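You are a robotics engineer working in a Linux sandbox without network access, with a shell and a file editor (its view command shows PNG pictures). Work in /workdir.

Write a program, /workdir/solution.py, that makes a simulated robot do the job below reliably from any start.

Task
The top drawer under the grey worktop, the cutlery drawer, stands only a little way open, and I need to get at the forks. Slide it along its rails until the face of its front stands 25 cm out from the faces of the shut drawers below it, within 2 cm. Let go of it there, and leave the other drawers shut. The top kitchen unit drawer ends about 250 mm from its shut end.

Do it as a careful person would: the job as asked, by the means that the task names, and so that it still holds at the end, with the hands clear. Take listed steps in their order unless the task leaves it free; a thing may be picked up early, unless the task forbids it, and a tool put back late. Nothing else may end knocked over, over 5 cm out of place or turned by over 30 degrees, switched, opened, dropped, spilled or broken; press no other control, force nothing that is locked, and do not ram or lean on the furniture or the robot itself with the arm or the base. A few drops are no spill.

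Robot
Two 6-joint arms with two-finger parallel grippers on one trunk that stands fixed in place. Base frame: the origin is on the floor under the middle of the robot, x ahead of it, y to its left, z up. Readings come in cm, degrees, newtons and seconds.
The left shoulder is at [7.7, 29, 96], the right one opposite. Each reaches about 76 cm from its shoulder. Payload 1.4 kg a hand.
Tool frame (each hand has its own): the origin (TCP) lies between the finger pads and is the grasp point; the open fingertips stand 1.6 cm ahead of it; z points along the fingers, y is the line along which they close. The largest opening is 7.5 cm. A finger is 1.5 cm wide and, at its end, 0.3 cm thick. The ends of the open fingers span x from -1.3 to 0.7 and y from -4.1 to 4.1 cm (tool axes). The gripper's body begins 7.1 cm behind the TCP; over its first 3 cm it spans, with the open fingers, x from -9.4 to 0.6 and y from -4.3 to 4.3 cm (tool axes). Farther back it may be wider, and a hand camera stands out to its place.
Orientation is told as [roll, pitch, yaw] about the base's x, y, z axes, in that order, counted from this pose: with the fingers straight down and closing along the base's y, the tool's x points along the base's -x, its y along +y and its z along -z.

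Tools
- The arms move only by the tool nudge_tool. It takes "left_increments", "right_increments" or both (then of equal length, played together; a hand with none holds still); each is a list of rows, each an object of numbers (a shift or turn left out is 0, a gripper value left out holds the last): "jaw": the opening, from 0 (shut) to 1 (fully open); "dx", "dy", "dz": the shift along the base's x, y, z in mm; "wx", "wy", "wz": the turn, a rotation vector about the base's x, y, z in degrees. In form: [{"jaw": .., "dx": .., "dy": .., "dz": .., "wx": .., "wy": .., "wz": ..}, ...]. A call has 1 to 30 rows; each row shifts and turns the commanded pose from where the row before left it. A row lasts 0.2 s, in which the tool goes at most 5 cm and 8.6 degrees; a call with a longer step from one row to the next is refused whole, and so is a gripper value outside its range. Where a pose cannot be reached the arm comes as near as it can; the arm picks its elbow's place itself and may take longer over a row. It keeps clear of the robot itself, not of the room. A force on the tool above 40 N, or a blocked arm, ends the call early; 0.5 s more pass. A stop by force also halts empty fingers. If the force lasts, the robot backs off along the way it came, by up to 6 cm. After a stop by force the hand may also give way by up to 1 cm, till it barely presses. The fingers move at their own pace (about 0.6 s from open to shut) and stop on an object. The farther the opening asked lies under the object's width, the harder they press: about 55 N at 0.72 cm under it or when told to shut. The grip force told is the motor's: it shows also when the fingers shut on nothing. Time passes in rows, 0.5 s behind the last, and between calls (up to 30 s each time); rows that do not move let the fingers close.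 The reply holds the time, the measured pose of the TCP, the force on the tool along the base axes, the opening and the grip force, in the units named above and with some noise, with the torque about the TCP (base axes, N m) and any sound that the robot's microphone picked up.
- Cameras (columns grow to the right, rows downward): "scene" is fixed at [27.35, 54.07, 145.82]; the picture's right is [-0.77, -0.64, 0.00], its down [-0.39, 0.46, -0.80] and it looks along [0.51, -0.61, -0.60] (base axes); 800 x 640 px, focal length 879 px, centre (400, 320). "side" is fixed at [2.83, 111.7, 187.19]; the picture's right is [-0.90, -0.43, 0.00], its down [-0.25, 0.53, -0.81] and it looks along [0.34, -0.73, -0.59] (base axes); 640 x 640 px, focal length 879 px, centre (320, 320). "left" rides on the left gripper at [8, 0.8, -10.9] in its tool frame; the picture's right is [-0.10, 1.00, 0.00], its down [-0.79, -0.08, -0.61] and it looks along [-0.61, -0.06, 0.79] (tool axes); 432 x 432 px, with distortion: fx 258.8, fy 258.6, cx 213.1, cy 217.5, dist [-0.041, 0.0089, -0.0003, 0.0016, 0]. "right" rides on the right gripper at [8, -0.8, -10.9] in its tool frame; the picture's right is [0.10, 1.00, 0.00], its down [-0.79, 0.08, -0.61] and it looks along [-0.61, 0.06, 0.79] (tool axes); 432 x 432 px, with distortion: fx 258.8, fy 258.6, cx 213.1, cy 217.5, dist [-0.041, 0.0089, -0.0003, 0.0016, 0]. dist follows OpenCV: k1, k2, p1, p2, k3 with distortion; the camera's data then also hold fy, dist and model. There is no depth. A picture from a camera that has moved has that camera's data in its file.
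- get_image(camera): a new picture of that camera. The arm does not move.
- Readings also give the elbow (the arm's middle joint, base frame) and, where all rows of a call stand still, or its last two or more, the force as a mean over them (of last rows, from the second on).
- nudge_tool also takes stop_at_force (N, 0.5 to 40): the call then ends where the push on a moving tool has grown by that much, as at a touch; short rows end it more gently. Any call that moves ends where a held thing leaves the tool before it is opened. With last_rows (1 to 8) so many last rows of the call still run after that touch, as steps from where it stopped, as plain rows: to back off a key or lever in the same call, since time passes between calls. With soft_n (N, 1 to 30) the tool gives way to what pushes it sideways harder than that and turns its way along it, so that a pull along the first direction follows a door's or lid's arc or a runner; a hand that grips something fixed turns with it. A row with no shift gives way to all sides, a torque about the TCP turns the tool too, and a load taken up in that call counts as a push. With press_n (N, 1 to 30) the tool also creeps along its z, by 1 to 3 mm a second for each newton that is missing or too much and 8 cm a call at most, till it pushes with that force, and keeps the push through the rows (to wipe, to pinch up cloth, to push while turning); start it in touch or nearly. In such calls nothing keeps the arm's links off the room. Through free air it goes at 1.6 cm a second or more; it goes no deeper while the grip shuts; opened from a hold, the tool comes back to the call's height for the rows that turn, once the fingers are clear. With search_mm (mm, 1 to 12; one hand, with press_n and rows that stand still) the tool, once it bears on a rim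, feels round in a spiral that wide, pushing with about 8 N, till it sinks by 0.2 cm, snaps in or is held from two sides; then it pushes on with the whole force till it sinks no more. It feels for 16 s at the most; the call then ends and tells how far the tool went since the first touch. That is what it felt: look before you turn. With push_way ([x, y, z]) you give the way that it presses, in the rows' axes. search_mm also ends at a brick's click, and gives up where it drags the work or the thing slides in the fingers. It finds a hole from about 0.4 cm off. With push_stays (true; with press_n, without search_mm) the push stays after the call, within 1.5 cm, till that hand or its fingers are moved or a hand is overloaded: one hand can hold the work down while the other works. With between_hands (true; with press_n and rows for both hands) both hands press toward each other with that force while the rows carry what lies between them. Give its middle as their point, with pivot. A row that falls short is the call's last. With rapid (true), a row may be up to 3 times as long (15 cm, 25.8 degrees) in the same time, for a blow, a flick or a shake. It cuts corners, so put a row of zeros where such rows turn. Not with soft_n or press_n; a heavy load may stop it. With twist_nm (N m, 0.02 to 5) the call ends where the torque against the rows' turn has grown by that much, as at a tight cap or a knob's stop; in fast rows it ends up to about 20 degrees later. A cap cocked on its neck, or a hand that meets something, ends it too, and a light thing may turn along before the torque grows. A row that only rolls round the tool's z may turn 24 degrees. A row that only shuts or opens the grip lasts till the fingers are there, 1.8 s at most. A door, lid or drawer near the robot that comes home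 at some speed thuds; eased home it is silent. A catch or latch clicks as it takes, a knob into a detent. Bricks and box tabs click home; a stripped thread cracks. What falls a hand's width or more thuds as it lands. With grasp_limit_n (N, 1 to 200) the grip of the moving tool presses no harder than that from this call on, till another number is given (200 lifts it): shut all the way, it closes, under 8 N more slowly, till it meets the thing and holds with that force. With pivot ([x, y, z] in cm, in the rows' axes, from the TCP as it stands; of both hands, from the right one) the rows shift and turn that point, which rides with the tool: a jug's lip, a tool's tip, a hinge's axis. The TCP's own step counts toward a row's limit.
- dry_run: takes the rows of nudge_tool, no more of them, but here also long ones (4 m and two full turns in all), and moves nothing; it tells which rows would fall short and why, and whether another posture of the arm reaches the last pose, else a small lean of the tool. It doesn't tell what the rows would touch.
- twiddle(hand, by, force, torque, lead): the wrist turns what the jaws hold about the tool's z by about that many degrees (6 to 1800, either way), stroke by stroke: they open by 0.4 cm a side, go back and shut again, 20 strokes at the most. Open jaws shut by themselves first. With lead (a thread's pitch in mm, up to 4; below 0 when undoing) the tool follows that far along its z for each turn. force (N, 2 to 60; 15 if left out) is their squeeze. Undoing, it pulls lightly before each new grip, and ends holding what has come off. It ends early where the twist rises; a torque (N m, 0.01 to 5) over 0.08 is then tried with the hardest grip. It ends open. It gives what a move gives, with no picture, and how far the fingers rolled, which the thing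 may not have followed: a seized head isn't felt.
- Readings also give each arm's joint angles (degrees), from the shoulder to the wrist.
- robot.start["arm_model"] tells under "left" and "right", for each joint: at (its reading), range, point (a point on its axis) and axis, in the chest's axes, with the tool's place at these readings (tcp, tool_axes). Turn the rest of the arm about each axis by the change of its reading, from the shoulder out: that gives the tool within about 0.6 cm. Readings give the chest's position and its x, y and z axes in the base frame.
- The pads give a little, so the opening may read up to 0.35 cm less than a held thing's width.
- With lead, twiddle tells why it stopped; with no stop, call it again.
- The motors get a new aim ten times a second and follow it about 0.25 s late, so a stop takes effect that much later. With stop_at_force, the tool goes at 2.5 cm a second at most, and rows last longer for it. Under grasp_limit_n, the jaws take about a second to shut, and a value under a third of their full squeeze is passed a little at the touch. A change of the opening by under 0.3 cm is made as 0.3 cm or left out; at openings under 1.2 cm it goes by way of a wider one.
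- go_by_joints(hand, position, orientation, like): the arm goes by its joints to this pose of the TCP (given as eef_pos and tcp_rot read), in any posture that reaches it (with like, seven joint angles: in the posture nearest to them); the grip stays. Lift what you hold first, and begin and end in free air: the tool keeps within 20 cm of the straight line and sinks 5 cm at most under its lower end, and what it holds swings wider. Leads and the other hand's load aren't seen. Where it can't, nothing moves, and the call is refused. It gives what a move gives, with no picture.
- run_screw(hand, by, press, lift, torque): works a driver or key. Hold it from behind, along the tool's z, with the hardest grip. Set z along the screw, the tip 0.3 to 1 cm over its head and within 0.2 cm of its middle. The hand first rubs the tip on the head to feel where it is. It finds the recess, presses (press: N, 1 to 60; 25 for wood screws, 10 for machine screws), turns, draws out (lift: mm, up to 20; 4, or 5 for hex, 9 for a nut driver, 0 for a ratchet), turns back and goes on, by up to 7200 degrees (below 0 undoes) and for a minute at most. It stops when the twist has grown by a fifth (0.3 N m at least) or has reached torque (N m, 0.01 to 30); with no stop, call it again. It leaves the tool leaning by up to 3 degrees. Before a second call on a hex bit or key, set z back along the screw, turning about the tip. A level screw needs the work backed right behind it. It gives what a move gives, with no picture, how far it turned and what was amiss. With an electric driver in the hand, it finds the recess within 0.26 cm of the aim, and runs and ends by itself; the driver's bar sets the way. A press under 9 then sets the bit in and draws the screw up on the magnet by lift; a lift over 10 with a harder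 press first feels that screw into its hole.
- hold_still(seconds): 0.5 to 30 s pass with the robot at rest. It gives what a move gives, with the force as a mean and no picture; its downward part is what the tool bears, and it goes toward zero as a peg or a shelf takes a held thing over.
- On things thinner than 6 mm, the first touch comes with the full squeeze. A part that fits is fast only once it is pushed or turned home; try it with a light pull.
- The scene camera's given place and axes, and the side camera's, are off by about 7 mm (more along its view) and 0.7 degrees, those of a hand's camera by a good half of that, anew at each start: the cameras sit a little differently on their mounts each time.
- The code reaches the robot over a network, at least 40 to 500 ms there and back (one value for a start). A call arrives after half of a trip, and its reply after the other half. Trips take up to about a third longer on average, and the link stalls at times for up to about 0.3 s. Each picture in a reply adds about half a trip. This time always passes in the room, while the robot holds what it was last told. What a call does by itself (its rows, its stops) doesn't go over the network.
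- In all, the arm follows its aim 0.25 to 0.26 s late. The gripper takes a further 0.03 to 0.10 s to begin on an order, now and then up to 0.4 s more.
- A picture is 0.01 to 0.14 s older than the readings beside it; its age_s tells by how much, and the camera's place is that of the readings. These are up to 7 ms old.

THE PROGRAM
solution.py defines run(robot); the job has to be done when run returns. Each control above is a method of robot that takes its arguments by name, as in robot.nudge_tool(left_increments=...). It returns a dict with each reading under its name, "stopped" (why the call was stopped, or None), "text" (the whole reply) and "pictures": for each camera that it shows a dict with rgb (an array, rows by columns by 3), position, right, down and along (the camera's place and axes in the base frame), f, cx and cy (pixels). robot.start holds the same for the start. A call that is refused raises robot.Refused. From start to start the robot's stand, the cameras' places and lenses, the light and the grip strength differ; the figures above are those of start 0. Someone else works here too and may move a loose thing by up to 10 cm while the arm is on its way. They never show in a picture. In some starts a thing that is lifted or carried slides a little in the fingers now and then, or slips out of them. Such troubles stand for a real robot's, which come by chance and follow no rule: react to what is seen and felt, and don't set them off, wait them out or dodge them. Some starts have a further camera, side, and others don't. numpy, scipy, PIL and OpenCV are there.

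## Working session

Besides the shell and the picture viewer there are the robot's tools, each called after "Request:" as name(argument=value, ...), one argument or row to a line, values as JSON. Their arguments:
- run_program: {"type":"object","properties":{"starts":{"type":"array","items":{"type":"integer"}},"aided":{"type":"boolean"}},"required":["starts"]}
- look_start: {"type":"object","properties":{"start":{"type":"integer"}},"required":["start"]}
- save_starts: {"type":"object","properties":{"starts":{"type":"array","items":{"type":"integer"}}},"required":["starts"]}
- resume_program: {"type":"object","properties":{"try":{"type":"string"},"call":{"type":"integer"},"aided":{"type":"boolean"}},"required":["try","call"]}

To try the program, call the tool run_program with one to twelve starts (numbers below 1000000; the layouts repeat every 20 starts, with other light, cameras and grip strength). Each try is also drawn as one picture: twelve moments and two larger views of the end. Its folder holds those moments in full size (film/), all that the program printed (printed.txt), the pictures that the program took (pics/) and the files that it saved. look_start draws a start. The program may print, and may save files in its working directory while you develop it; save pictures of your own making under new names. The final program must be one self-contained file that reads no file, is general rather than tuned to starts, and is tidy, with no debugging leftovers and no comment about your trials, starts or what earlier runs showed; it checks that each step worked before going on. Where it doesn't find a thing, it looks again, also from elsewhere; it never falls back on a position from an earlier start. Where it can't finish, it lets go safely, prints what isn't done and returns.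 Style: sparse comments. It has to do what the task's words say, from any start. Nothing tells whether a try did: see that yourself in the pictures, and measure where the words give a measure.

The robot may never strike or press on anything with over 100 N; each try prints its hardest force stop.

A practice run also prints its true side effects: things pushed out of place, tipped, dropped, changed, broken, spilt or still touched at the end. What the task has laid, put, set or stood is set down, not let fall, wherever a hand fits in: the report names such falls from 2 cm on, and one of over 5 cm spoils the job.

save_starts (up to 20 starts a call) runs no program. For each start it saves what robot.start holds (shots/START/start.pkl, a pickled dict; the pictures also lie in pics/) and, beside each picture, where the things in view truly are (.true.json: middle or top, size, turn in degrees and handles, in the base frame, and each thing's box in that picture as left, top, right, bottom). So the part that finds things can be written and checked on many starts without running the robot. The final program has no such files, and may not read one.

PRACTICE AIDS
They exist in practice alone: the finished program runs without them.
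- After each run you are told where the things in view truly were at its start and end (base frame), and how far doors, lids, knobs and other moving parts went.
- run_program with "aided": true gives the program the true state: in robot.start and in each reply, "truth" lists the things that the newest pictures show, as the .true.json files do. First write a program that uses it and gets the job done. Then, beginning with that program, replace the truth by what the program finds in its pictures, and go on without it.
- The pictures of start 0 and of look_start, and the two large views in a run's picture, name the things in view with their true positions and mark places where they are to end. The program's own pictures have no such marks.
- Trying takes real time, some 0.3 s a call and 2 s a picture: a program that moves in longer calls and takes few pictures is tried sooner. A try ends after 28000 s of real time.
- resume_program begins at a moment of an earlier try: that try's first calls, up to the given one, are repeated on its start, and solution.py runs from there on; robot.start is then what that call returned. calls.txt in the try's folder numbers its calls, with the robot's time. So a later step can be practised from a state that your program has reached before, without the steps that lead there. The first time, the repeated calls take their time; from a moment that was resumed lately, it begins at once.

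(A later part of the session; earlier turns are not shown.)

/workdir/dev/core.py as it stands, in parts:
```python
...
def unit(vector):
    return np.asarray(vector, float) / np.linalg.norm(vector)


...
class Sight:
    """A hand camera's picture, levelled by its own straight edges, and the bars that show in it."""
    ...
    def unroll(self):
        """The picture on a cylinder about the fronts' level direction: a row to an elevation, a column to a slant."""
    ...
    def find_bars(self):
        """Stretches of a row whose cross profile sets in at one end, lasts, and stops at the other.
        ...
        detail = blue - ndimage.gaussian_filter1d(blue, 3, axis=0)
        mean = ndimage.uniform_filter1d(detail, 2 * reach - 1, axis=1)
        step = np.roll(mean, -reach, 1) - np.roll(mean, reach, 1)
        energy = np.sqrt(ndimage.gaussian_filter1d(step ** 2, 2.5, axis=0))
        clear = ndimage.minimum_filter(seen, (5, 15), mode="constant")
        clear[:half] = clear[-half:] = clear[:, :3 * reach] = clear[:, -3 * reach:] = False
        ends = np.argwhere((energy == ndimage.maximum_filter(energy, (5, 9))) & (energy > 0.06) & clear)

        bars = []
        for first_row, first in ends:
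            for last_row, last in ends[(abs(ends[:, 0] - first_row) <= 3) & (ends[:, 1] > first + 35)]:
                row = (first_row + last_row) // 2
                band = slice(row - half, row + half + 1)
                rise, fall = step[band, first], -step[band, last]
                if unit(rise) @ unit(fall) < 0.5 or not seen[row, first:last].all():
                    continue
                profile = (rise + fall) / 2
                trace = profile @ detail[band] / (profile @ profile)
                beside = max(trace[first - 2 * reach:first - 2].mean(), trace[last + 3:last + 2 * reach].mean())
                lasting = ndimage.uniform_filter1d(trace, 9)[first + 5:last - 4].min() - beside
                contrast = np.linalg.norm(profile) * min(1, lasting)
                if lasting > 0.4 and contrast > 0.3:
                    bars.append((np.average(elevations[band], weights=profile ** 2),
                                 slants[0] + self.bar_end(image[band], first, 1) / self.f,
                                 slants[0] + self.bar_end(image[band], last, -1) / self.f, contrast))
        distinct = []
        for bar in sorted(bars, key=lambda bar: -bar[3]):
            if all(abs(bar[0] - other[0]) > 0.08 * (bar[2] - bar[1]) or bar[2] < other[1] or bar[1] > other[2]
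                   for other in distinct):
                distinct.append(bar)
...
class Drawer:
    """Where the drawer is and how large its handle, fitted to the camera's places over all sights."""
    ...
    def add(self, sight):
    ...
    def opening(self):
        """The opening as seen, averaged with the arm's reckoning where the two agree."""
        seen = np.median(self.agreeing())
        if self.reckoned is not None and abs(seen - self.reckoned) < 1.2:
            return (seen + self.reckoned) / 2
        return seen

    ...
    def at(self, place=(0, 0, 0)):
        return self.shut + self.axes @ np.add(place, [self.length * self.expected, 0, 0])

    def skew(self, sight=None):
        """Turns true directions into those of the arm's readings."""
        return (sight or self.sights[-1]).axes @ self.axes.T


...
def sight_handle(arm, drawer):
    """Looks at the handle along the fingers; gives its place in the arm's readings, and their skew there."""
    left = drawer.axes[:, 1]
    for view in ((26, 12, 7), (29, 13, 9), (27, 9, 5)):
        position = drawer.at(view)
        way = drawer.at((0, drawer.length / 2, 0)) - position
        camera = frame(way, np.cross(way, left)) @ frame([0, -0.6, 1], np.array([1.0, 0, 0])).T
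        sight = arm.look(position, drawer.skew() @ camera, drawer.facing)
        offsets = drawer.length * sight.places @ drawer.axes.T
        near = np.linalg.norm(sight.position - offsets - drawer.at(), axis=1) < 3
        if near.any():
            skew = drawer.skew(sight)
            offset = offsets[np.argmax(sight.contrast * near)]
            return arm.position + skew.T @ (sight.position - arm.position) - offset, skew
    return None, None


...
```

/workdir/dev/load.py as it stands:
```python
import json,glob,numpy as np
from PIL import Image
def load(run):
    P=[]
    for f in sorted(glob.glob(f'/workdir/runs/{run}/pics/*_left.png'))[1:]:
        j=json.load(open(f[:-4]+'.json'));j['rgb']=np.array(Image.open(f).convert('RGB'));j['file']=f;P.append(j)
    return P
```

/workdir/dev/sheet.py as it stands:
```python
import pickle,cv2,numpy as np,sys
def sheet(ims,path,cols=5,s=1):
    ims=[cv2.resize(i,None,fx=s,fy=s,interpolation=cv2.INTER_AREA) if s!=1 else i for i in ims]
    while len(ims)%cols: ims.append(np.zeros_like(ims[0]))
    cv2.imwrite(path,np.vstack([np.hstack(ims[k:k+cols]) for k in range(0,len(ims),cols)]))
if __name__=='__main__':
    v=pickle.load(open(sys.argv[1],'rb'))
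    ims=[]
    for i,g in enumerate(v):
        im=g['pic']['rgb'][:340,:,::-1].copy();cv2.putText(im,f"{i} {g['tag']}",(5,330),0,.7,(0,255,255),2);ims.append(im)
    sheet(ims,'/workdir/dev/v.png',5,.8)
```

```bash
cd /workdir/dev; cat > t6.py <<'E'
import sys,core,cv2,numpy as np
from load import load
from sheet import sheet
np.set_printoptions(precision=2,suppress=True,linewidth=170)
P=load('012_start824674')
ims=[]
for k,p in enumerate(P[:15]):
    S=core.Sight(p,-.78)
    print(k,S.position,'axes',None if S.axes is None else S.axes.T.round(3).tolist(),[(q.round(2).tolist(),round(c,2)) for q,c in zip(S.places,S.contrast)])
    if k in (6,7,8):
        image,seen,el,sl=S.unroll()
        im=image[...,::-1].astype(np.uint8).copy();im[~seen]//=2;im[~seen,2]+=40
        for b in S.find_bars():
            y=int(round((b[0]+1.3)*S.f));x1,x2=[int(round((t+1.3)*S.f)) for t in b[1:3]]
            for x in (x1,x2): cv2.line(im,(x,y-5),(x,y+5),(0,255,0),1)
        raw=np.zeros_like(im);raw[:432,:432]=p['rgb'][...,::-1]
        ims.append(np.vstack([raw,im]))
sheet(ims,'v.png',3,.8)
E
python3 t6.py
```

```text
0 [ 30.72  24.82 103.04] axes [[-0.612, 0.79, 0.012], [0.788, 0.609, 0.087], [-0.062, -0.063, 0.996]] [([3.02, -0.42, 2.61], np.float64(1.2)), ([3.03, -0.41, 1.89], np.float64(1.02)), ([2.41, -0.41, 1.18], np.float64(0.99)), ([3.01, -0.42, 3.13], np.float64(0.82)), ([4.25, -5.6, 5.35], np.float64(0.42)), ([2.18, -3.61, 2.73], np.float64(0.35))]
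1 [ 44.7   35.79 103.38] axes [[-0.618, 0.786, -0.016], [0.78, 0.616, 0.108], [-0.095, -0.055, 0.994]] [([2.94, 0.46, 2.6], np.float64(1.18)), ([2.33, 0.46, 1.19], np.float64(1.05)), ([2.93, 0.46, 1.88], np.float64(0.81)), ([2.93, 0.46, 3.12], np.float64(0.79)), ([5.7, -2.18, 3.47], np.float64(0.34))]
2 [46.39 37.95 99.72] axes [[-0.624, 0.781, -0.018], [0.775, 0.621, 0.119], [-0.104, -0.06, 0.993]] [([2.94, 0.59, 2.43], np.float64(1.13)), ([2.34, 0.59, 1.01], np.float64(1.12)), ([2.95, 0.59, 1.71], np.float64(0.82)), ([2.95, 0.59, 2.95], np.float64(0.66))]
3 [42.11 24.96 95.41] axes [[-0.617, 0.787, -0.02], [0.781, 0.615, 0.11], [-0.099, -0.052, 0.994]] [([2.64, -0.01, 2.22], np.float64(1.16)), ([2.64, -0.02, 1.49], np.float64(1.01)), ([2.66, -0.02, 2.76], np.float64(0.92)), ([2.05, -0.02, 0.79], np.float64(0.89))]
4 [29.84 22.09 99.89] axes [[-0.619, 0.785, -0.018], [0.779, 0.618, 0.107], [-0.095, -0.052, 0.994]] [([2.97, -0.53, 2.44], np.float64(1.14)), ([2.97, -0.54, 1.71], np.float64(1.11)), ([2.39, -0.54, 1.03], np.float64(0.93)), ([0.95, -0.2, 0.32], np.float64(0.58))]
5 [38.88 12.51 93.73] axes [[-0.618, 0.786, -0.018], [0.781, 0.617, 0.102], [-0.091, -0.049, 0.995]] [([2.33, -0.55, 2.14], np.float64(1.18)), ([2.33, -0.55, 1.41], np.float64(1.1)), ([1.73, -0.56, 0.71], np.float64(0.99))]
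6 [61.57 22.07 86.15] axes [[-0.665, 0.746, -0.027], [0.734, 0.66, 0.158], [-0.136, -0.086, 0.987]] [([1.87, 0.66, 1.65], np.float64(1.12)), ([1.27, 0.66, 0.2], np.float64(0.43))]
7 [60.2  25.24 87.45] axes [[-0.66, 0.751, -0.029], [0.739, 0.656, 0.155], [-0.135, -0.08, 0.988]] [([2.03, 0.71, 1.71], np.float64(1.27)), ([2.04, 0.72, 2.24], np.float64(0.75)), ([2.04, 0.71, 0.98], np.float64(0.62)), ([1.44, 0.72, 0.28], np.float64(0.6))]
8 [58.7  21.26 84.96] axes [[-0.673, 0.74, -0.012], [0.729, 0.666, 0.157], [-0.124, -0.097, 0.987]] [([1.94, 0.53, 1.59], np.float64(1.16)), ([1.34, 0.54, 0.15], np.float64(0.53))]
9 [46.03 38.08 99.58] axes [[-0.62, 0.784, -0.018], [0.778, 0.618, 0.115], [-0.102, -0.057, 0.993]] [([2.98, 0.57, 2.45], np.float64(1.02)), ([2.36, 0.57, 1.01], np.float64(0.93)), ([2.95, 0.56, 1.7], np.float64(0.9)), ([2.99, 0.57, 2.99], np.float64(0.89)), ([3.72, 1.84, 3.07], np.float64(0.34))]
10 [42.79 24.99 95.91] axes [[-0.617, 0.787, -0.022], [0.781, 0.615, 0.11], [-0.1, -0.051, 0.994]] [([2.62, 0.01, 2.24], np.float64(1.19)), ([2.02, 0.01, 0.82], np.float64(1.04)), ([2.61, 0.01, 1.51], np.float64(1.04)), ([3.26, 1.14, 2.79], np.float64(0.57)), ([5.46, 1.13, 3.28], np.float64(0.31))]
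11 [30.21 21.79 99.83] axes [[-0.617, 0.787, -0.012], [0.781, 0.615, 0.105], [-0.09, -0.055, 0.994]] [([2.96, -0.55, 2.43], np.float64(1.58)), ([2.95, -0.55, 1.7], np.float64(1.06)), ([2.36, -0.55, 1.0], np.float64(0.98)), ([0.94, -0.2, 0.31], np.float64(0.6))]
12 [60.81 22.75 86.31] axes [[-0.664, 0.748, -0.027], [0.736, 0.659, 0.155], [-0.134, -0.083, 0.988]] [([1.92, 0.65, 1.66], np.float64(1.11)), ([1.94, 0.65, 2.2], np.float64(0.78)), ([2.26, 0.68, 1.09], np.float64(0.39))]
13 [60.18 25.46 87.34] axes [[-0.659, 0.752, -0.028], [0.74, 0.654, 0.155], [-0.135, -0.081, 0.988]] [([2.04, 0.72, 1.7], np.float64(1.16)), ([2.05, 0.72, 0.98], np.float64(0.77)), ([2.04, 0.72, 2.23], np.float64(0.72)), ([1.45, 0.73, 0.27], np.float64(0.62))]
14 [58.53 21.36 84.9 ] axes [[-0.674, 0.739, -0.013], [0.728, 0.667, 0.158], [-0.125, -0.097, 0.987]] [([1.94, 0.53, 1.59], np.float64(1.15)), ([1.35, 0.54, 0.14], np.float64(0.51)), ([2.27, 0.54, 0.99], np.float64(0.4))]
```

View /workdir/dev/v.png

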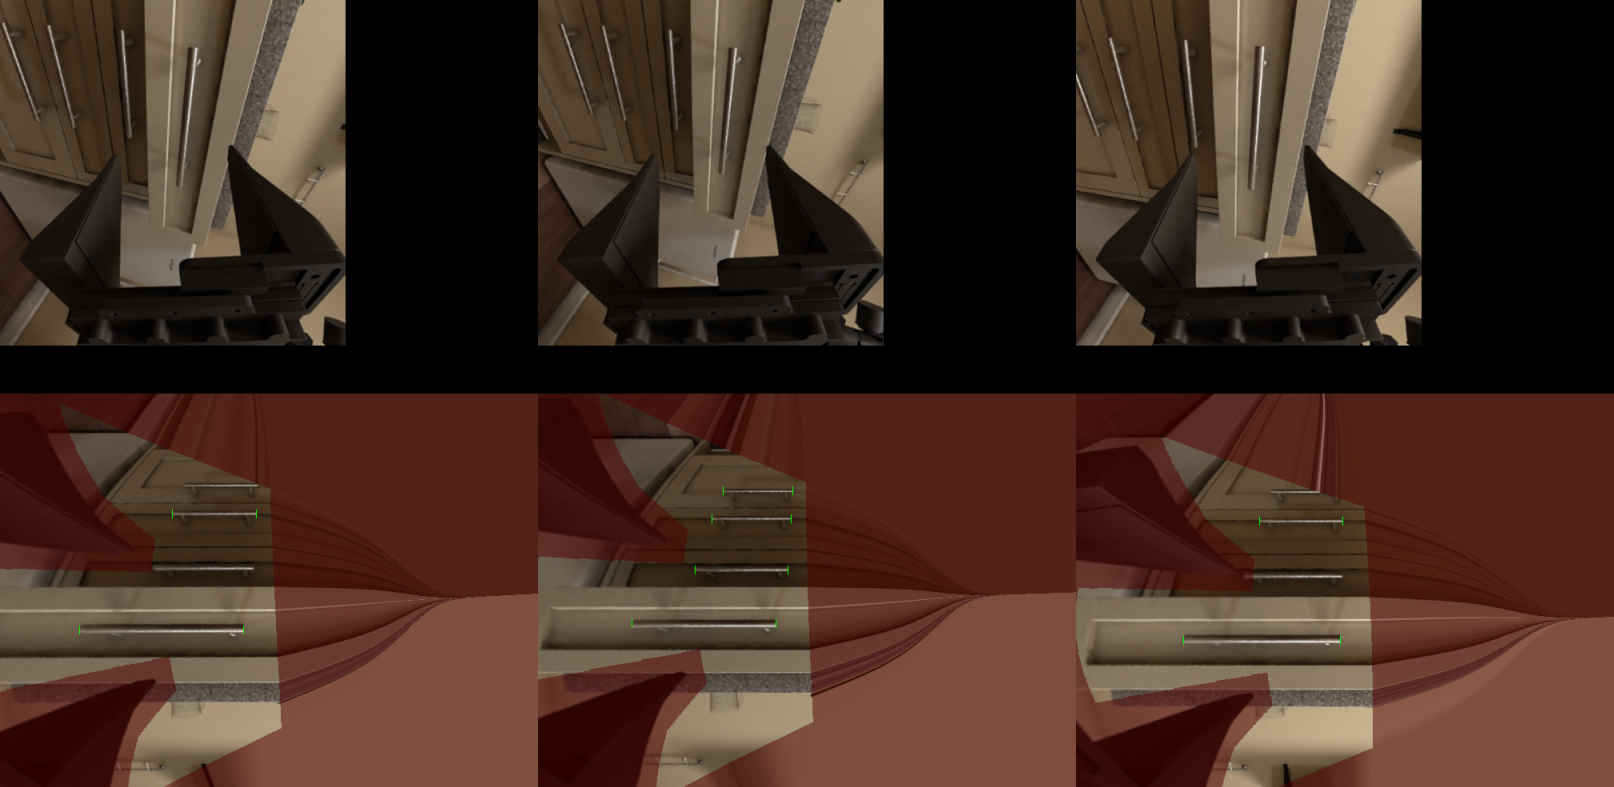

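```bash
cd /workdir/dev; cat > t7.py <<'E'
import sys,glob,os,core,numpy as np,re
from load import load
from multiprocessing import Pool
from scipy.spatial.transform import Rotation as R
np.set_printoptions(precision=1,suppress=True,linewidth=190)
def one(run):
    P=load(run);d=None;out=[];miss=0
    for k,p in enumerate(P):
        S=core.Sight(p,np.radians(-30) if d is None else d.facing)
        rolled=abs(p['right'][2])>.7
        if rolled:
            off=d.length*S.places@d.axes.T
            e=(S.position-off-d.at())@d.axes
            if len(e)==0: out.append('none');continue
            i=np.argmin(np.linalg.norm(e,axis=1))
            sk=R.from_matrix(d.skew(S)).as_rotvec(degrees=True)
            out.append(f"err={e[i]} |{np.linalg.norm(e[i]):.1f}| c={S.contrast[i]:.2f} skew={sk}")
            if np.linalg.norm(e[i])<3 or len(out)>2: break
        elif d is None:
            if S.shut_count>=2: d=core.Drawer(S)
            else: miss+=1
        else: miss+=not d.add(S)
    return f"{run:16s} miss={miss} L={d.length:.1f} yaw={np.degrees(d.facing):.1f} H={d.at()} open={d.opening():.2f} "+' ; '.join(out)
runs=[os.path.basename(r) for r in sorted(glob.glob('/workdir/runs/01[0-9]_*')+glob.glob('/workdir/runs/006_*'))]
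with Pool(4) as p:
    for s in p.map(one,runs): print(s)
E
python3 t7.py
```

```text
006_start23      miss=0 L=19.4 yaw=-42.6 H=[74.9  0.1 79.9] open=11.79 err=[-0.7 -0.6 -0.9] |1.3| c=0.71 skew=[-0.1  1.3 -3. ]
006_start24      miss=0 L=20.1 yaw=-44.5 H=[67.5 -2.1 79.1] open=12.17 err=[ 0.7 -1.   1.3] |1.8| c=0.44 skew=[-0.  -3.4 -0.3]
006_start25      miss=0 L=20.0 yaw=-44.9 H=[70.2 -6.  78.7] open=12.11 err=[ 0.3  0.8 -0.2] |0.9| c=0.46 skew=[-2.5 -0.1  1.5]
006_start26      miss=0 L=20.2 yaw=-44.3 H=[73.9 -1.  79.8] open=12.18 err=[ 0.7 -0.2 -0.1] |0.7| c=0.39 skew=[-2.1 -1.5 -1.3]
006_start27      miss=0 L=19.9 yaw=-44.6 H=[66.5 -1.7 78.8] open=11.80 err=[-0.3  1.1 -0.3] |1.2| c=0.52 skew=[-0.7  2.6  2.3]
006_start28      miss=0 L=20.0 yaw=-45.1 H=[70.2 -6.  79.6] open=11.96 err=[ 1.  -0.2 -0.8] |1.3| c=0.48 skew=[-2.5  0.6  1.1]
010_start1040    miss=1 L=20.2 yaw=-44.8 H=[73.8 -1.6 79.3] open=12.22 err=[ 0.5 -0.4  0.6] |0.9| c=0.59 skew=[ 0.3 -2.   1.8]
010_start1041    miss=0 L=19.7 yaw=-44.6 H=[65.9  0.1 79.3] open=11.75 err=[-1.2  2.1 -1.6] |3.0| c=0.53 skew=[-1.6  5.1 -2.2]
010_start1042    miss=0 L=20.0 yaw=-45.4 H=[69.7 -5.7 79.2] open=12.05 err=[-11.6   1.2 -29.7] |31.9| c=0.99 skew=[-1.2  1.1  2.4] ; err=[ 0.6  1.1 -0.8] |1.5| c=0.63 skew=[-1.   1.2  2.5]
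010_start1043    miss=0 L=19.9 yaw=-45.3 H=[74.  -1.2 78.8] open=11.98 err=[-0.6  0.4  0.2] |0.7| c=0.57 skew=[0.1 1.4 0.1]
010_start1044    miss=0 L=20.3 yaw=-44.8 H=[66.9 -2.1 79.6] open=12.17 err=[ 1.2 -0.5  0.6] |1.4| c=0.41 skew=[-0.7 -3.5  0.5]
010_start1045    miss=0 L=20.3 yaw=-45.4 H=[69.9 -5.6 78.9] open=12.18 err=[0.4 0.4 0.6] |0.8| c=0.56 skew=[-2.   0.6  1.9]
010_start1046    miss=0 L=20.1 yaw=-44.1 H=[73.6 -1.2 79.2] open=12.20 err=[ 0.3  0.6 -0. ] |0.7| c=0.64 skew=[-2.2 -1.5 -2.3]
010_start1047    miss=0 L=19.8 yaw=-44.6 H=[66.8 -2.1 79.4] open=11.91 err=[ 0.1  0.3 -1.1] |1.1| c=0.56 skew=[-0.7  2.7  2.6]
010_start1048    miss=3 L=19.9 yaw=-44.5 H=[70.  -5.2 79.6] open=11.96 err=[ 0.2  0.3 -0.3] |0.5| c=0.69 skew=[-2.7  0.4  0.2]
010_start1049    miss=0 L=20.1 yaw=-44.7 H=[73.5 -1.4 79.2] open=12.20 err=[ 0.5  0.5 -0.2] |0.8| c=0.56 skew=[-2.7  0.9  1.3]
010_start1050    miss=0 L=20.0 yaw=-44.6 H=[68.  -1.5 79. ] open=12.21 err=[ 0.6 -1.2  1.6] |2.1| c=0.44 skew=[-0.2 -2.9 -1.1]
010_start1051    miss=0 L=20.2 yaw=-44.9 H=[69.6 -5.1 78.9] open=12.11 err=[0.4 0.8 0.7] |1.1| c=0.44 skew=[-2.3 -1.1 -0.3]
011_start130296  miss=0 L=20.1 yaw=-45.1 H=[70.1 -5.5 79.4] open=12.10 err=[ 0.4 -0.   0. ] |0.4| c=0.43 skew=[-1.4 -0.2  0.9]
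011_start20533   miss=0 L=20.2 yaw=-45.1 H=[69.5 -5.9 79. ] open=12.13 err=[0.8 0.8 0.5] |1.2| c=0.53 skew=[-1.9 -1.3  1. ]
011_start254417  miss=1 L=20.1 yaw=-45.3 H=[70.1 -5.5 79.1] open=12.09 err=[ 0.6  0.4 -0.2] |0.7| c=0.56 skew=[-2.1  0.8  1.5]
011_start377058  miss=0 L=20.0 yaw=-44.2 H=[70.7 -5.1 79.4] open=11.95 err=[ 0.2 -0.  -0.3] |0.3| c=0.51 skew=[-1.6 -0.3 -1.5]
011_start409939  miss=0 L=19.7 yaw=-45.0 H=[70.7 -5.6 79.4] open=11.83 err=[ 0.3 -0.2 -0.1] |0.4| c=0.53 skew=[ 0.7 -1.4  0.4]
011_start48114   miss=0 L=20.3 yaw=-45.5 H=[70.7 -4.7 79. ] open=12.19 err=[-0.2 -0.9  1.9] |2.1| c=0.52 skew=[ 5.2 -7.6 -2.7]
011_start512340  miss=0 L=20.1 yaw=-44.8 H=[74.2 -2.1 79.4] open=12.05 err=[ 0.7 -0.7  0.2] |1.0| c=0.51 skew=[ 1.  -1.6  1.9]
011_start648721  miss=0 L=19.7 yaw=-45.2 H=[65.5 -0.6 79.5] open=11.92 err=[-0.6  2.1 -2.1] |3.0| c=0.72 skew=[-1.4  5.  -1.6] ; err=[-0.6  2.  -2.1] |2.9| c=0.78 skew=[-1.6  5.1 -1.4]
011_start7312    miss=0 L=19.9 yaw=-45.3 H=[66.9 -1.6 78.9] open=11.78 err=[-0.7  0.8 -1. ] |1.5| c=0.70 skew=[ 1.3  1.6 -0.9]
011_start777002  miss=0 L=20.0 yaw=-44.5 H=[69.6 -5.  79.4] open=12.11 err=[-12.1   0.8 -29.4] |31.8| c=1.00 skew=[-0.4  1.2  1.1] ; err=[ 0.2  1.  -0.5] |1.1| c=0.86 skew=[-0.3  1.2  1. ]
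011_start903463  miss=0 L=19.8 yaw=-44.9 H=[73.8 -1.1 79.4] open=11.93 err=[-0.6  0.3 -0.6] |0.8| c=0.58 skew=[ 0.1  1.  -0.5]
011_start91875   miss=0 L=20.1 yaw=-45.0 H=[70.7 -5.1 79.1] open=12.22 err=[ 0.5 -0.6  0.8] |1.1| c=0.42 skew=[ 0.3 -2.6 -0.4]
012_start15865   miss=0 L=20.2 yaw=-44.7 H=[70.  -6.1 79.1] open=12.11 err=[ 0.9  0.9 -0.5] |1.4| c=0.46 skew=[-2.1 -0.2  1.4]
012_start171748  miss=0 L=19.9 yaw=-44.6 H=[69.9 -5.6 79.3] open=12.14 err=[ 0.5  0.7 -0.5] |1.0| c=0.43 skew=[-2.4  0.4  0.1]
012_start299309  miss=0 L=20.0 yaw=-44.4 H=[73.3 -1.7 78.9] open=11.89 err=[ 0.1  0.8 -0.3] |0.9| c=0.49 skew=[-3.2  1.3  0.7]
012_start3104    miss=0 L=20.4 yaw=-44.5 H=[66.9 -2.2 78.5] open=12.34 err=[0.4 0.2 1. ] |1.1| c=0.52 skew=[-0.  -3.5 -0.3]
012_start333370  miss=0 L=20.2 yaw=-45.0 H=[67.  -1.3 78.9] open=12.10 err=[ 0.1 -0.7  1.5] |1.6| c=0.68 skew=[ 0.2 -2.6 -0.6]
012_start456791  miss=0 L=20.2 yaw=-45.1 H=[70.6 -6.5 79.2] open=12.25 err=[ 1.2 -0.2  0.1] |1.2| c=0.47 skew=[-2.6 -1.   0.2]
012_start580032  miss=0 L=19.6 yaw=-45.6 H=[65.7 -0.6 79.4] open=11.72 err=[-0.9  1.4 -1. ] |2.0| c=0.79 skew=[ 1.5  2.2 -0.1]
012_start62226   miss=0 L=20.4 yaw=-44.2 H=[74.  -0.8 79.1] open=12.12 err=[0.3 0.3 0.4] |0.6| c=0.48 skew=[-2.2 -1.2 -2.3]
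012_start691253  miss=0 L=20.2 yaw=-44.5 H=[70.7 -5.3 79.1] open=12.20 err=[ 0.7 -0.3  1.1] |1.3| c=0.43 skew=[-1.9 -1.2  0.6]
012_start824674  miss=0 L=20.3 yaw=-45.6 H=[71.3 -4.5 79.2] open=12.17 err=[-0.1 -1.7  2.8] |3.2| c=0.44 skew=[ 5.1 -7.7 -2.5] ; err=[-0.2 -1.7  2.7] |3.2| c=0.57 skew=[ 4.8 -7.7 -2.9] ; err=[-0.1 -1.8  2.7] |3.3| c=0.53 skew=[ 5.7 -7.1 -2. ]
012_start88887   miss=0 L=20.1 yaw=-45.2 H=[66.9 -3.  79.1] open=12.15 err=[ 0.6  0.1 -1. ] |1.2| c=0.38 skew=[-1.1  2.4  3.3]
012_start999995  miss=0 L=20.3 yaw=-44.9 H=[71.2 -5.3 79. ] open=12.23 err=[ 0.5 -1.   1. ] |1.5| c=0.48 skew=[ 0.4 -2.7 -1.4]
```

```bash
cd /workdir/dev; cat > t8.py <<'E'
import sys,glob,os,core,numpy as np,re,inspect,textwrap
from load import load
from multiprocessing import Pool
np.set_printoptions(precision=2,suppress=True,linewidth=190)
src=textwrap.dedent(inspect.getsource(core.Sight.find_bars))
src=src.replace("if unit(rise) @ unit(fall) < 0.5 or not","if unit(rise) @ unit(fall) < 0.0 or not")
src=src.replace("if lasting > 0.4 and contrast > 0.3:","if 120<last-first and -0.3<elevations[row]<-0.05: self.dbg.append((row,first,last,unit(rise)@unit(fall),lasting,contrast,energy[first_row,first],energy[last_row,last]))\n            if lasting > 0.4 and contrast > 0.3 and unit(rise)@unit(fall)>=.5:")
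src=src.replace("    bars = []\n","    bars = [];self.dbg=[]\n")
ns=dict(core.__dict__);exec(src,ns);core.Sight.find_bars=ns['find_bars']
def one(run):
    out=[]
    for k,p in enumerate(load(run)):
        if abs(p['right'][2])>.7:
            S=core.Sight(p,-.78)
            top=[(q,c) for q,c in zip(S.places,S.contrast) if q[2]<.6 and q[0]<1.7]
            best=sorted(S.dbg,key=lambda b:-b[5])[:1 if top else 3]
            out.append(f"{run} {k} {'ok  ' if top else 'MISS'} "+' | '.join(str(np.array(b)) for b in best))
    return '\n'.join(out)
runs=[os.path.basename(r) for r in sorted(glob.glob('/workdir/runs/01[0-9]_*')+glob.glob('/workdir/runs/00[678]_*'))]
with Pool(4) as p:
    for s in p.map(one,runs): print(s)
E
python3 t8.py
```

```text
006_start23 8 ok   [289.   134.   296.     0.75   0.12   0.02   0.07   0.06]
006_start24 6 ok   [279.   104.   309.     0.91   0.59   0.48   0.16   0.38]
006_start25 6 ok   [264.   123.   323.     0.84   0.59   0.46   0.18   0.41]
006_start26 6 ok   [266.   119.   320.     0.93   0.57   0.41   0.14   0.37]
006_start27 6 ok   [264.   134.   328.     0.92   0.63   0.53   0.18   0.39]
006_start28 6 ok   [260.   114.   317.     0.9    0.6    0.48   0.18   0.4 ]
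007_start29 7 ok   [260.   111.   314.     0.9    0.56   0.48   0.21   0.39]
007_start29 11 ok   [260.   120.   317.     0.81   0.67   0.56   0.22   0.41]
007_start29 15 ok   [263.   121.   316.     0.82   0.51   0.42   0.19   0.4 ]
007_start30 6 ok   [271.   104.   311.     0.92   0.56   0.44   0.14   0.39]
007_start30 10 ok   [273.   111.   314.     0.91   0.69   0.58   0.2    0.39]
007_start30 14 ok   [277.   106.   310.     0.91   0.61   0.53   0.21   0.38]
007_start31 6 ok   [271.   117.   323.     0.92   0.6    0.49   0.19   0.4 ]
007_start31 10 ok   [269.   125.   326.     0.88   0.55   0.42   0.16   0.4 ]
007_start31 14 MISS [283.   172.   304.     0.66   0.86   0.2    0.08   0.09] | [271.   153.   323.     0.79   0.23   0.16   0.07   0.42] | [271.   153.   306.     0.01   0.2    0.03   0.07   0.07]
007_start31 15 ok   [263.   136.   314.     0.9    0.66   0.6    0.22   0.42]
008_start32 12 ok   
008_start32 16 MISS [260.   170.   322.     0.94   0.29   0.21   0.08   0.43] | [297.    20.   328.     0.57  -0.09  -0.03   0.21   0.07] | [297.    20.   247.     0.29  -0.19  -0.07   0.21   0.08]
008_start33 12 ok   [275.   122.   324.     0.63   0.69   0.56   0.23   0.42]
008_start33 16 ok   [277.   123.   324.     0.71   0.66   0.55   0.22   0.42]
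008_start34 12 ok   [286.   100.   302.     0.81   0.62   0.47   0.19   0.39]
008_start34 16 ok   [294.   102.   301.     0.87   0.59   0.52   0.17   0.39]
008_start34 17 ok   [281.   116.   294.     0.95   0.73   0.7    0.23   0.41]
010_start1040 7 ok   [268.   109.   313.     0.75   0.58   0.51   0.2    0.45]
010_start1041 6 ok   
010_start1042 6 MISS [298.   136.   324.     0.31  -0.41  -0.06   0.07   0.06] | [298.   125.   354.     0.04  -0.4   -0.06   0.1    0.06] | [298.    22.   324.     0.77  -0.34  -0.06   0.08   0.06]
010_start1042 7 ok   [294.   139.   308.     0.23  -0.88  -0.12   0.06   0.07]
010_start1043 6 ok   [269.   133.   324.     0.94   0.7    0.57   0.2    0.39]
010_start1044 6 ok   [269.    99.   310.     0.94   0.58   0.41   0.14   0.34]
010_start1045 6 ok   [268.   120.   326.     0.92   0.66   0.56   0.2    0.4 ]
010_start1046 6 ok   [266.   123.   323.     0.89   0.77   0.66   0.24   0.39]
010_start1047 6 ok   [259.   127.   320.     0.95   0.62   0.55   0.18   0.41]
010_start1048 9 ok   [263.   126.   321.     0.93   0.62   0.62   0.22   0.46]
010_start1049 6 ok   [266.   123.   324.     0.91   0.65   0.56   0.21   0.42]
010_start1050 6 ok   [279.    97.   305.     0.91   0.57   0.44   0.15   0.39]
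010_start1051 6 ok   [267.   124.   329.     0.87   0.58   0.44   0.16   0.4 ]
011_start130296 6 ok   [266.   114.   317.     0.96   0.56   0.43   0.14   0.39]
011_start20533 6 ok   [269.   120.   326.     0.97   0.69   0.54   0.18   0.36]
011_start254417 7 ok   [266.   121.   322.     0.79   0.7    0.56   0.23   0.4 ]
011_start377058 7 ok   [267.   120.   318.     0.98   0.6    0.51   0.16   0.39]
011_start409939 6 ok   [265.   117.   313.     0.93   0.63   0.52   0.18   0.39]
011_start48114 6 ok   [282.   116.   316.     0.84   0.64   0.52   0.2    0.39]
011_start512340 6 ok   [265.   107.   311.     0.94   0.6    0.51   0.19   0.43]
011_start648721 6 ok   [323.    77.   298.     0.56  -0.01  -0.01   0.64   0.06]
011_start648721 7 ok   [283.    44.   192.     0.25  -0.13  -0.05   0.27   0.08]
011_start7312 6 ok   [293.    28.   155.     0.78   0.09   0.02   0.06   0.09]
011_start777002 6 MISS [300.    19.   227.     0.53   0.     0.     0.17   0.08] | [300.    45.   170.     0.04  -0.03  -0.01   0.14   0.1 ] | [300.    45.   227.     0.68  -0.09  -0.02   0.14   0.08]
011_start777002 7 MISS [282.    32.   267.     0.07   0.11   0.02   0.09   0.06] | [292.    95.   299.     0.04  -0.38  -0.07   0.12   0.08] | [292.   165.   325.     0.34  -0.47  -0.08   0.09   0.08]
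011_start903463 6 ok   [261.   130.   320.     0.92   0.67   0.58   0.2    0.4 ]
011_start91875 6 ok   [274.   106.   310.     0.84   0.58   0.42   0.17   0.37]
012_start15865 6 ok   [260.   118.   325.     0.93   0.57   0.46   0.16   0.4 ]
012_start171748 6 ok   [259.   123.   324.     0.76   0.49   0.43   0.17   0.45]
012_start299309 6 ok   [266.   135.   330.     0.96   0.65   0.5    0.17   0.37]
012_start3104 6 ok   [275.   112.   318.     0.83   0.68   0.52   0.18   0.38]
012_start333370 6 ok   [280.   113.   314.     0.71   0.79   0.68   0.27   0.4 ]
012_start456791 6 ok   [265.   112.   320.     0.91   0.63   0.47   0.17   0.38]
012_start580032 6 ok   [260.   146.   330.     0.96   0.8    0.79   0.26   0.41]
012_start62226 6 ok   [268.   113.   319.     0.88   0.62   0.48   0.19   0.38]
012_start691253 6 ok   [273.   105.   312.     0.89   0.56   0.43   0.15   0.39]
012_start824674 6 ok   [296.    99.   305.     0.86   0.56   0.43   0.15   0.39]
012_start824674 7 ok   [287.   117.   298.     0.96   0.67   0.6    0.18   0.37]
012_start824674 8 ok   [309.   134.   330.     0.97   0.64   0.53   0.18   0.38]
012_start824674 12 MISS [297.   156.   306.     0.5    0.32   0.19   0.1    0.38] | [300.   156.   286.     0.4    0.6    0.17   0.1    0.14] | [289.   111.   235.     0.08  -1.    -0.3    0.2    0.07]
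012_start824674 13 ok   [288.   117.   296.     0.98   0.65   0.62   0.19   0.4 ]
012_start824674 14 ok   [310.   136.   330.     0.98   0.65   0.51   0.18   0.38]
012_start824674 18 ok   [296.   111.   307.     0.96   0.66   0.55   0.18   0.38]
012_start824674 19 ok   [288.   116.   295.     0.97   0.6    0.56   0.17   0.39]
012_start824674 20 ok   [310.   135.   330.     0.95   0.67   0.55   0.19   0.37]
012_start824674 24 MISS [300.   156.   285.     0.95   0.83   0.33   0.12   0.16] | [290.   106.   234.     0.41  -1.05  -0.35   0.2    0.06]
012_start824674 25 MISS [294.   152.   275.     0.04   0.4    0.1    0.11   0.14]
012_start824674 26 ok   [310.   132.   328.     0.92   0.59   0.46   0.16   0.39]
012_start88887 6 ok   
012_start999995 6 ok   [276.   107.   312.     0.85   0.55   0.48   0.18   0.44]
```

```bash
cd /workdir/dev; cat > t9.py <<'E'
import core,cv2,numpy as np
from scipy import ndimage
from load import load
from sheet import sheet
ims=[]
for r,k in [('007_start31',14),('008_start32',16),('010_start1042',6),('011_start777002',6),('011_start777002',7),('012_start824674',12),('012_start824674',24),('012_start824674',25)]:
    p=load(r)[k];S=core.Sight(p,-.78)
    image,seen,el,sl=S.unroll()
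    blue = np.log(image[..., 2] + 15);reach=6
    detail = blue - ndimage.gaussian_filter1d(blue, 3, axis=0)
    mean = ndimage.uniform_filter1d(detail, 2 * reach - 1, axis=1)
    step = np.roll(mean, -reach, 1) - np.roll(mean, reach, 1)
    energy = np.sqrt(ndimage.gaussian_filter1d(step ** 2, 2.5, axis=0))
    ends = np.argwhere((energy == ndimage.maximum_filter(energy, (5, 9))) & (energy > 0.09))
    im=image[...,::-1].astype(np.uint8).copy();im[~seen]//=2;im[~seen,2]+=40
    im=cv2.resize(im,None,fx=2.5,fy=2.5,interpolation=cv2.INTER_CUBIC)
    for y,x in ends: cv2.circle(im,(int(x*2.5+1),int(y*2.5+1)),3,(0,255,0),1)
    im=im[int(235*2.5):int(320*2.5),int(70*2.5):int(370*2.5)].copy();cv2.putText(im,f'{r} {k}',(3,14),0,.5,(255,255,255),1);ims.append(im)
    print(r,k,S.places.round(2).tolist())
sheet(ims,'v.png',2,1)
E
python3 t9.py
```

```text
007_start31 14 [[2.66, 0.57, 2.27], [2.67, 0.57, 1.75]]
008_start32 16 [[2.29, 0.58, 1.84], [2.32, 0.58, 2.39], [2.31, 0.58, 1.12]]
010_start1042 6 [[1.85, 0.54, 1.84]]
011_start777002 6 [[1.88, 0.53, 1.82]]
011_start777002 7 [[2.02, 0.59, 2.42], [2.03, 0.59, 1.89]]
012_start824674 12 [[1.92, 0.65, 1.66], [1.94, 0.65, 2.2], [2.26, 0.68, 1.09]]
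012_start824674 24 [[1.9, 0.65, 1.65], [2.28, 0.68, 1.1], [1.89, 0.84, 0.27]]
012_start824674 25 [[2.03, 0.74, 1.71], [2.03, 0.73, 2.22], [2.04, 0.73, 0.98]]
```

View /workdir/dev/v.png

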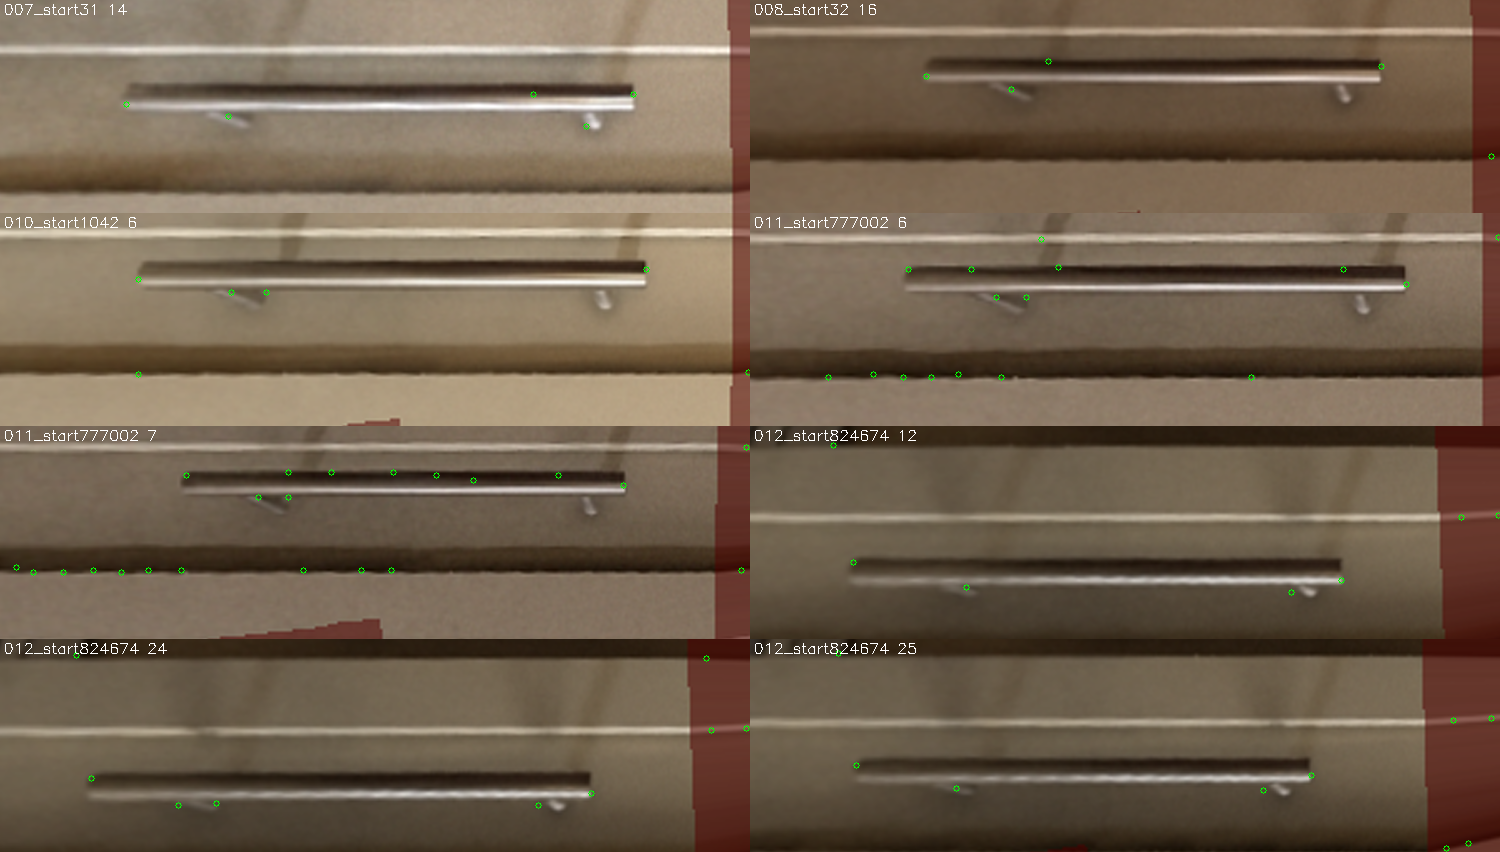

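```bash
cd /workdir; cp dev/core.py dev/core_v2.py; python3 - <<'E'
s=open('dev/core.py').read()
def rep(a,b):
    global s
    assert a in s, a
    s=s.replace(a,b)
rep('''            for last_row, last in ends[(abs(ends[:, 0] - first_row) <= 3) & (ends[:, 1] > first + 35)]:
''','''            widths = ends[:, 1] - first
            for last_row, last in ends[(widths > 35) & (abs(ends[:, 0] - first_row) <= np.maximum(3, widths / 22))]:
''')
rep('''        near = np.linalg.norm(sight.position - offsets - drawer.at(), axis=1) < 3
''','''        # The readings' error changes with the posture, most of all across the view.
        near = (abs((sight.position - offsets - drawer.at()) @ drawer.axes) < (2.5, 6, 6)).all(axis=1)
''')
open('dev/core.py','w').write(s)
E
cd dev; cat > t10.py <<'E'
import sys,glob,os,core,core_v2,numpy as np,re
from load import load
from multiprocessing import Pool
np.set_printoptions(precision=2,suppress=True,linewidth=190)
def one(run):
    out=[];st=[]
    for k,p in enumerate(load(run)):
        A=core_v2.Sight(p,-.78);B=core.Sight(p,-.78)
        if abs(p['right'][2])>.7:
            f=lambda S:[(q*20).round(1).tolist() for q in S.places if q[2]<.6 and q[0]<2.0]
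            st.append((1,len(f(A))>0,len(f(B))>0))
            if f(A)!=f(B): out.append(f"{run} {k} close {f(A)} -> {f(B)}")
        else:
            st.append((0,A.shut_count>0,B.shut_count>0))
            if (A.gap is None)!=(B.gap is None) or (A.gap is not None and abs(A.gap-B.gap)>.01): out.append(f"{run} {k} gap {A.gap and round(A.gap*20,2)} -> {B.gap and round(B.gap*20,2)}")
    return out,st
runs=[os.path.basename(r) for r in sorted(glob.glob('/workdir/runs/01[0-9]_*')+glob.glob('/workdir/runs/00[678]_*'))]
with Pool(4) as p: R=p.map(one,runs)
for o,_ in R:
    for s in o: print(s)
S=np.array([x for _,st in R for x in st])
for c in (0,1): print(c,(S[:,0]==c).sum(),S[S[:,0]==c][:,1:].sum(0))
E
python3 t10.py
```

```text
006_start25 6 close [[25.3, 11.4, 7.2]] -> [[25.4, 11.4, 6.9]]
007_start29 11 close [[25.4, 12.0, 7.8]] -> [[25.6, 12.0, 7.5]]
007_start29 15 close [[25.8, 12.1, 8.2]] -> [[25.9, 12.1, 7.9]]
007_start30 6 close [[24.7, 12.5, 6.3]] -> [[24.8, 12.5, 6.2]]
007_start30 10 close [[25.1, 12.2, 6.3]] -> [[25.2, 12.2, 6.0]]
007_start30 14 close [[25.3, 12.6, 5.9]] -> [[25.2, 12.6, 6.1]]
007_start31 14 close [] -> [[25.3, 11.3, 6.3]]
008_start32 16 close [] -> [[27.9, 11.6, 8.2]]
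008_start33 12 close [[25.2, 11.3, 6.1]] -> [[25.3, 11.3, 5.8]]
008_start33 16 close [[25.4, 11.2, 5.9]] -> [[25.5, 11.2, 5.7]]
008_start34 12 close [[25.6, 13.4, 5.1]] -> [[25.7, 13.5, 4.8]]
008_start34 16 close [[26.2, 13.6, 4.4]] -> [[26.1, 13.6, 4.5]]
010_start1040 7 close [[24.9, 12.3, 6.7]] -> [[25.0, 12.3, 6.5]]
010_start1042 6 close [] -> [[25.0, 10.9, 7.7]]
010_start1048 9 close [[26.0, 11.6, 7.7]] -> [[25.9, 11.6, 7.8]]
010_start1051 6 close [[24.8, 10.7, 6.8]] -> [[24.9, 10.7, 6.5]]
011_start254417 7 close [[25.2, 11.4, 7.0]] -> [[25.3, 11.4, 6.8]]
011_start777002 6 close [] -> [[25.3, 10.5, 7.7]]
011_start777002 7 close [] -> [[28.4, 11.9, 9.1]]
012_start3104 6 close [[24.8, 11.8, 6.0]] -> [[24.9, 11.8, 5.7]]
012_start456791 6 close [[24.4, 11.6, 6.9]] -> [[24.6, 11.6, 6.7]]
012_start691253 6 close [[24.6, 12.3, 6.1]] -> [[24.7, 12.3, 5.9]]
012_start824674 6 close [[25.5, 13.1, 4.1]] -> [[25.5, 13.1, 4.3]]
012_start824674 8 close [[26.9, 10.7, 2.9]] -> [[26.9, 10.7, 3.1]]
012_start824674 12 close [] -> [[26.6, 13.1, 4.5]]
012_start824674 14 close [[27.1, 10.7, 2.8]] -> [[27.1, 10.7, 3.1]]
012_start824674 18 close [[26.7, 13.1, 4.3]] -> [[26.8, 13.1, 4.5]]
012_start824674 20 close [[27.1, 10.7, 2.8]] -> [[27.1, 10.7, 3.0]]
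012_start824674 24 close [[37.9, 16.8, 5.3]] -> [[26.0, 13.1, 4.4]]
012_start824674 25 close [] -> [[28.6, 14.7, 5.5]]
012_start824674 26 close [[26.7, 10.8, 2.8]] -> [[26.7, 10.9, 3.0]]
0 499 [483 483]
1 73 [66 73]
```

```bash
cd /workdir; cat dev/core.py dev/tail.py > solution.py; python3 -c "import solution"
```

```text
(no output)
```

Request:
run_program(
  starts=[824674,48114,648721],
)

```text
start 824674: the program ran to its end; ended at 46 s after 30 calls; force stops 0; side effects: none; picture: runs/013_start824674/film.png
truly, at the start (base frame, cm): top kitchen unit drawer middle [87.4, -22.2, 77.8], slid to 12.0 (shut 0.0, open 47.5)
truly, at the end (base frame, cm): top kitchen unit drawer middle [78.3, -13.1, 77.8], slid to 24.84 (shut 0.0, open 47.5); spoon middle [59.9, -25.4, 76.8], turned -45.0 degrees
truly, parts that move: top kitchen unit drawer slides from 0 (shut) to 475 (open) mm: 120 at the start, 120 to 248.4 on the way, 248.4 at the end; second kitchen unit drawer slides from 0 (shut) to 475 (open) mm: 0 at the start, 0 to 0 on the way, 0 at the end
The top drawer stands 25.0 cm out from the shut ones.

start 48114: the program ran to its end; ended at 49 s after 30 calls; force stops 0; side effects: none; picture: runs/013_start48114/film.png
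truly, at the start (base frame, cm): top kitchen unit drawer middle [87.4, -22.2, 77.8], slid to 12.0 (shut 0.0, open 47.5)
truly, at the end (base frame, cm): top kitchen unit drawer middle [78.3, -13.1, 77.8], slid to 24.83 (shut 0.0, open 47.5); spoon middle [59.9, -25.4, 76.8], turned -45.0 degrees
truly, parts that move: top kitchen unit drawer slides from 0 (shut) to 475 (open) mm: 120 at the start, 120 to 248.3 on the way, 248.3 at the end; second kitchen unit drawer slides from 0 (shut) to 475 (open) mm: 0 at the start, 0 to 0 on the way, 0 at the end
The top drawer stands 25.0 cm out from the shut ones.

start 648721: the program ran to its end; ended at 41 s after 30 calls; force stops 0; side effects: none; picture: runs/013_start648721/film.png
truly, at the start (base frame, cm): top kitchen unit drawer middle [83.8, -18.6, 77.8], slid to 12.0 (shut 0.0, open 47.5)
truly, at the end (base frame, cm): top kitchen unit drawer middle [74.7, -9.4, 77.8], slid to 24.96 (shut 0.0, open 47.5); spoon middle [56.3, -21.7, 76.8], turned -45.0 degrees; fork middle [64.0, -14.1, 77.0], turned -43.0 degrees; fork middle [61.1, -16.9, 77.0], turned -42.0 degrees; fork middle [66.9, -11.2, 77.0], turned -44.0 degrees; fork middle [69.7, -8.3, 77.0], turned -45.0 degrees
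truly, parts that move: top kitchen unit drawer slides from 0 (shut) to 475 (open) mm: 120 at the start, 119.8 to 249.6 on the way, 249.6 at the end; second kitchen unit drawer slides from 0 (shut) to 475 (open) mm: 0 at the start, 0 to 0 on the way, 0 at the end
The top drawer stands 24.9 cm out from the shut ones.
```

```bash
cd /workdir; for s in 824674 48114 648721; do echo == $s; grep play runs/013_start$s/log.txt | cut -c1-130; done
```

```text
== 824674
  play 8 p=[66.66 -1.86 83.05] F=[-5.2, 3.0, 2.6] w=6.0 stop=None
  play 8 p=[69.98 -5.29 81.02] F=[-7.6, 3.7, 3.0] w=6.0 stop=None
  play 2 p=[69.99 -5.33 81.  ] F=[-5.4, 2.4, 3.1] w=1.18 stop=None
  play 18 p=[61.32  3.66 80.86] F=[4.7, -4.2, -0.1] w=1.18 stop=None
  play 2 p=[60.99  4.   80.84] F=[6.1, -3.2, -0.6] w=1.18 stop=None
  play 2 p=[60.31  4.16 79.63] F=[1.8, -1.0, -2.9] w=5.96 stop=None
  play 7 p=[54.89  9.53 81.93] F=[3.1, -1.9, -5.1] w=5.96 stop=None
== 48114
  play 7 p=[66.88 -1.57 82.44] F=[-5.1, 3.7, 2.1] w=6.0 stop=None
  play 8 p=[69.78 -5.02 80.  ] F=[-5.4, 3.4, 4.6] w=6.0 stop=None
  play 2 p=[70.04 -5.24 80.97] F=[-2.9, 1.9, 2.3] w=1.18 stop=None
  play 18 p=[61.32  3.65 80.81] F=[6.6, -3.1, 0.0] w=1.18 stop=None
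  play 2 p=[61.07  4.01 80.78] F=[3.9, -3.3, -0.5] w=1.18 stop=None
  play 2 p=[60.49  4.24 79.75] F=[1.4, -1.0, -0.1] w=5.97 stop=None
  play 7 p=[54.77  9.74 80.81] F=[1.9, -1.1, -4.2] w=5.97 stop=None
== 648721
  play 8 p=[64.03  3.71 79.82] F=[-3.0, 2.3, -0.1] w=6.0 stop=None
  play 8 p=[67.13  0.26 77.65] F=[-4.7, 3.2, 2.2] w=6.0 stop=None
  play 2 p=[67.41  0.1  78.19] F=[-3.8, 1.3, 1.3] w=1.18 stop=None
  play 18 p=[58.52  8.92 78.05] F=[4.1, -1.9, -0.3] w=1.18 stop=None
  play 2 p=[58.11  9.38 78.05] F=[4.2, -1.4, 0.2] w=1.18 stop=None
  play 2 p=[57.4   9.66 77.04] F=[0.4, -2.0, -1.7] w=5.97 stop=None
  play 7 p=[52.29 15.31 79.34] F=[2.5, -0.8, -2.9] w=5.97 stop=None
```

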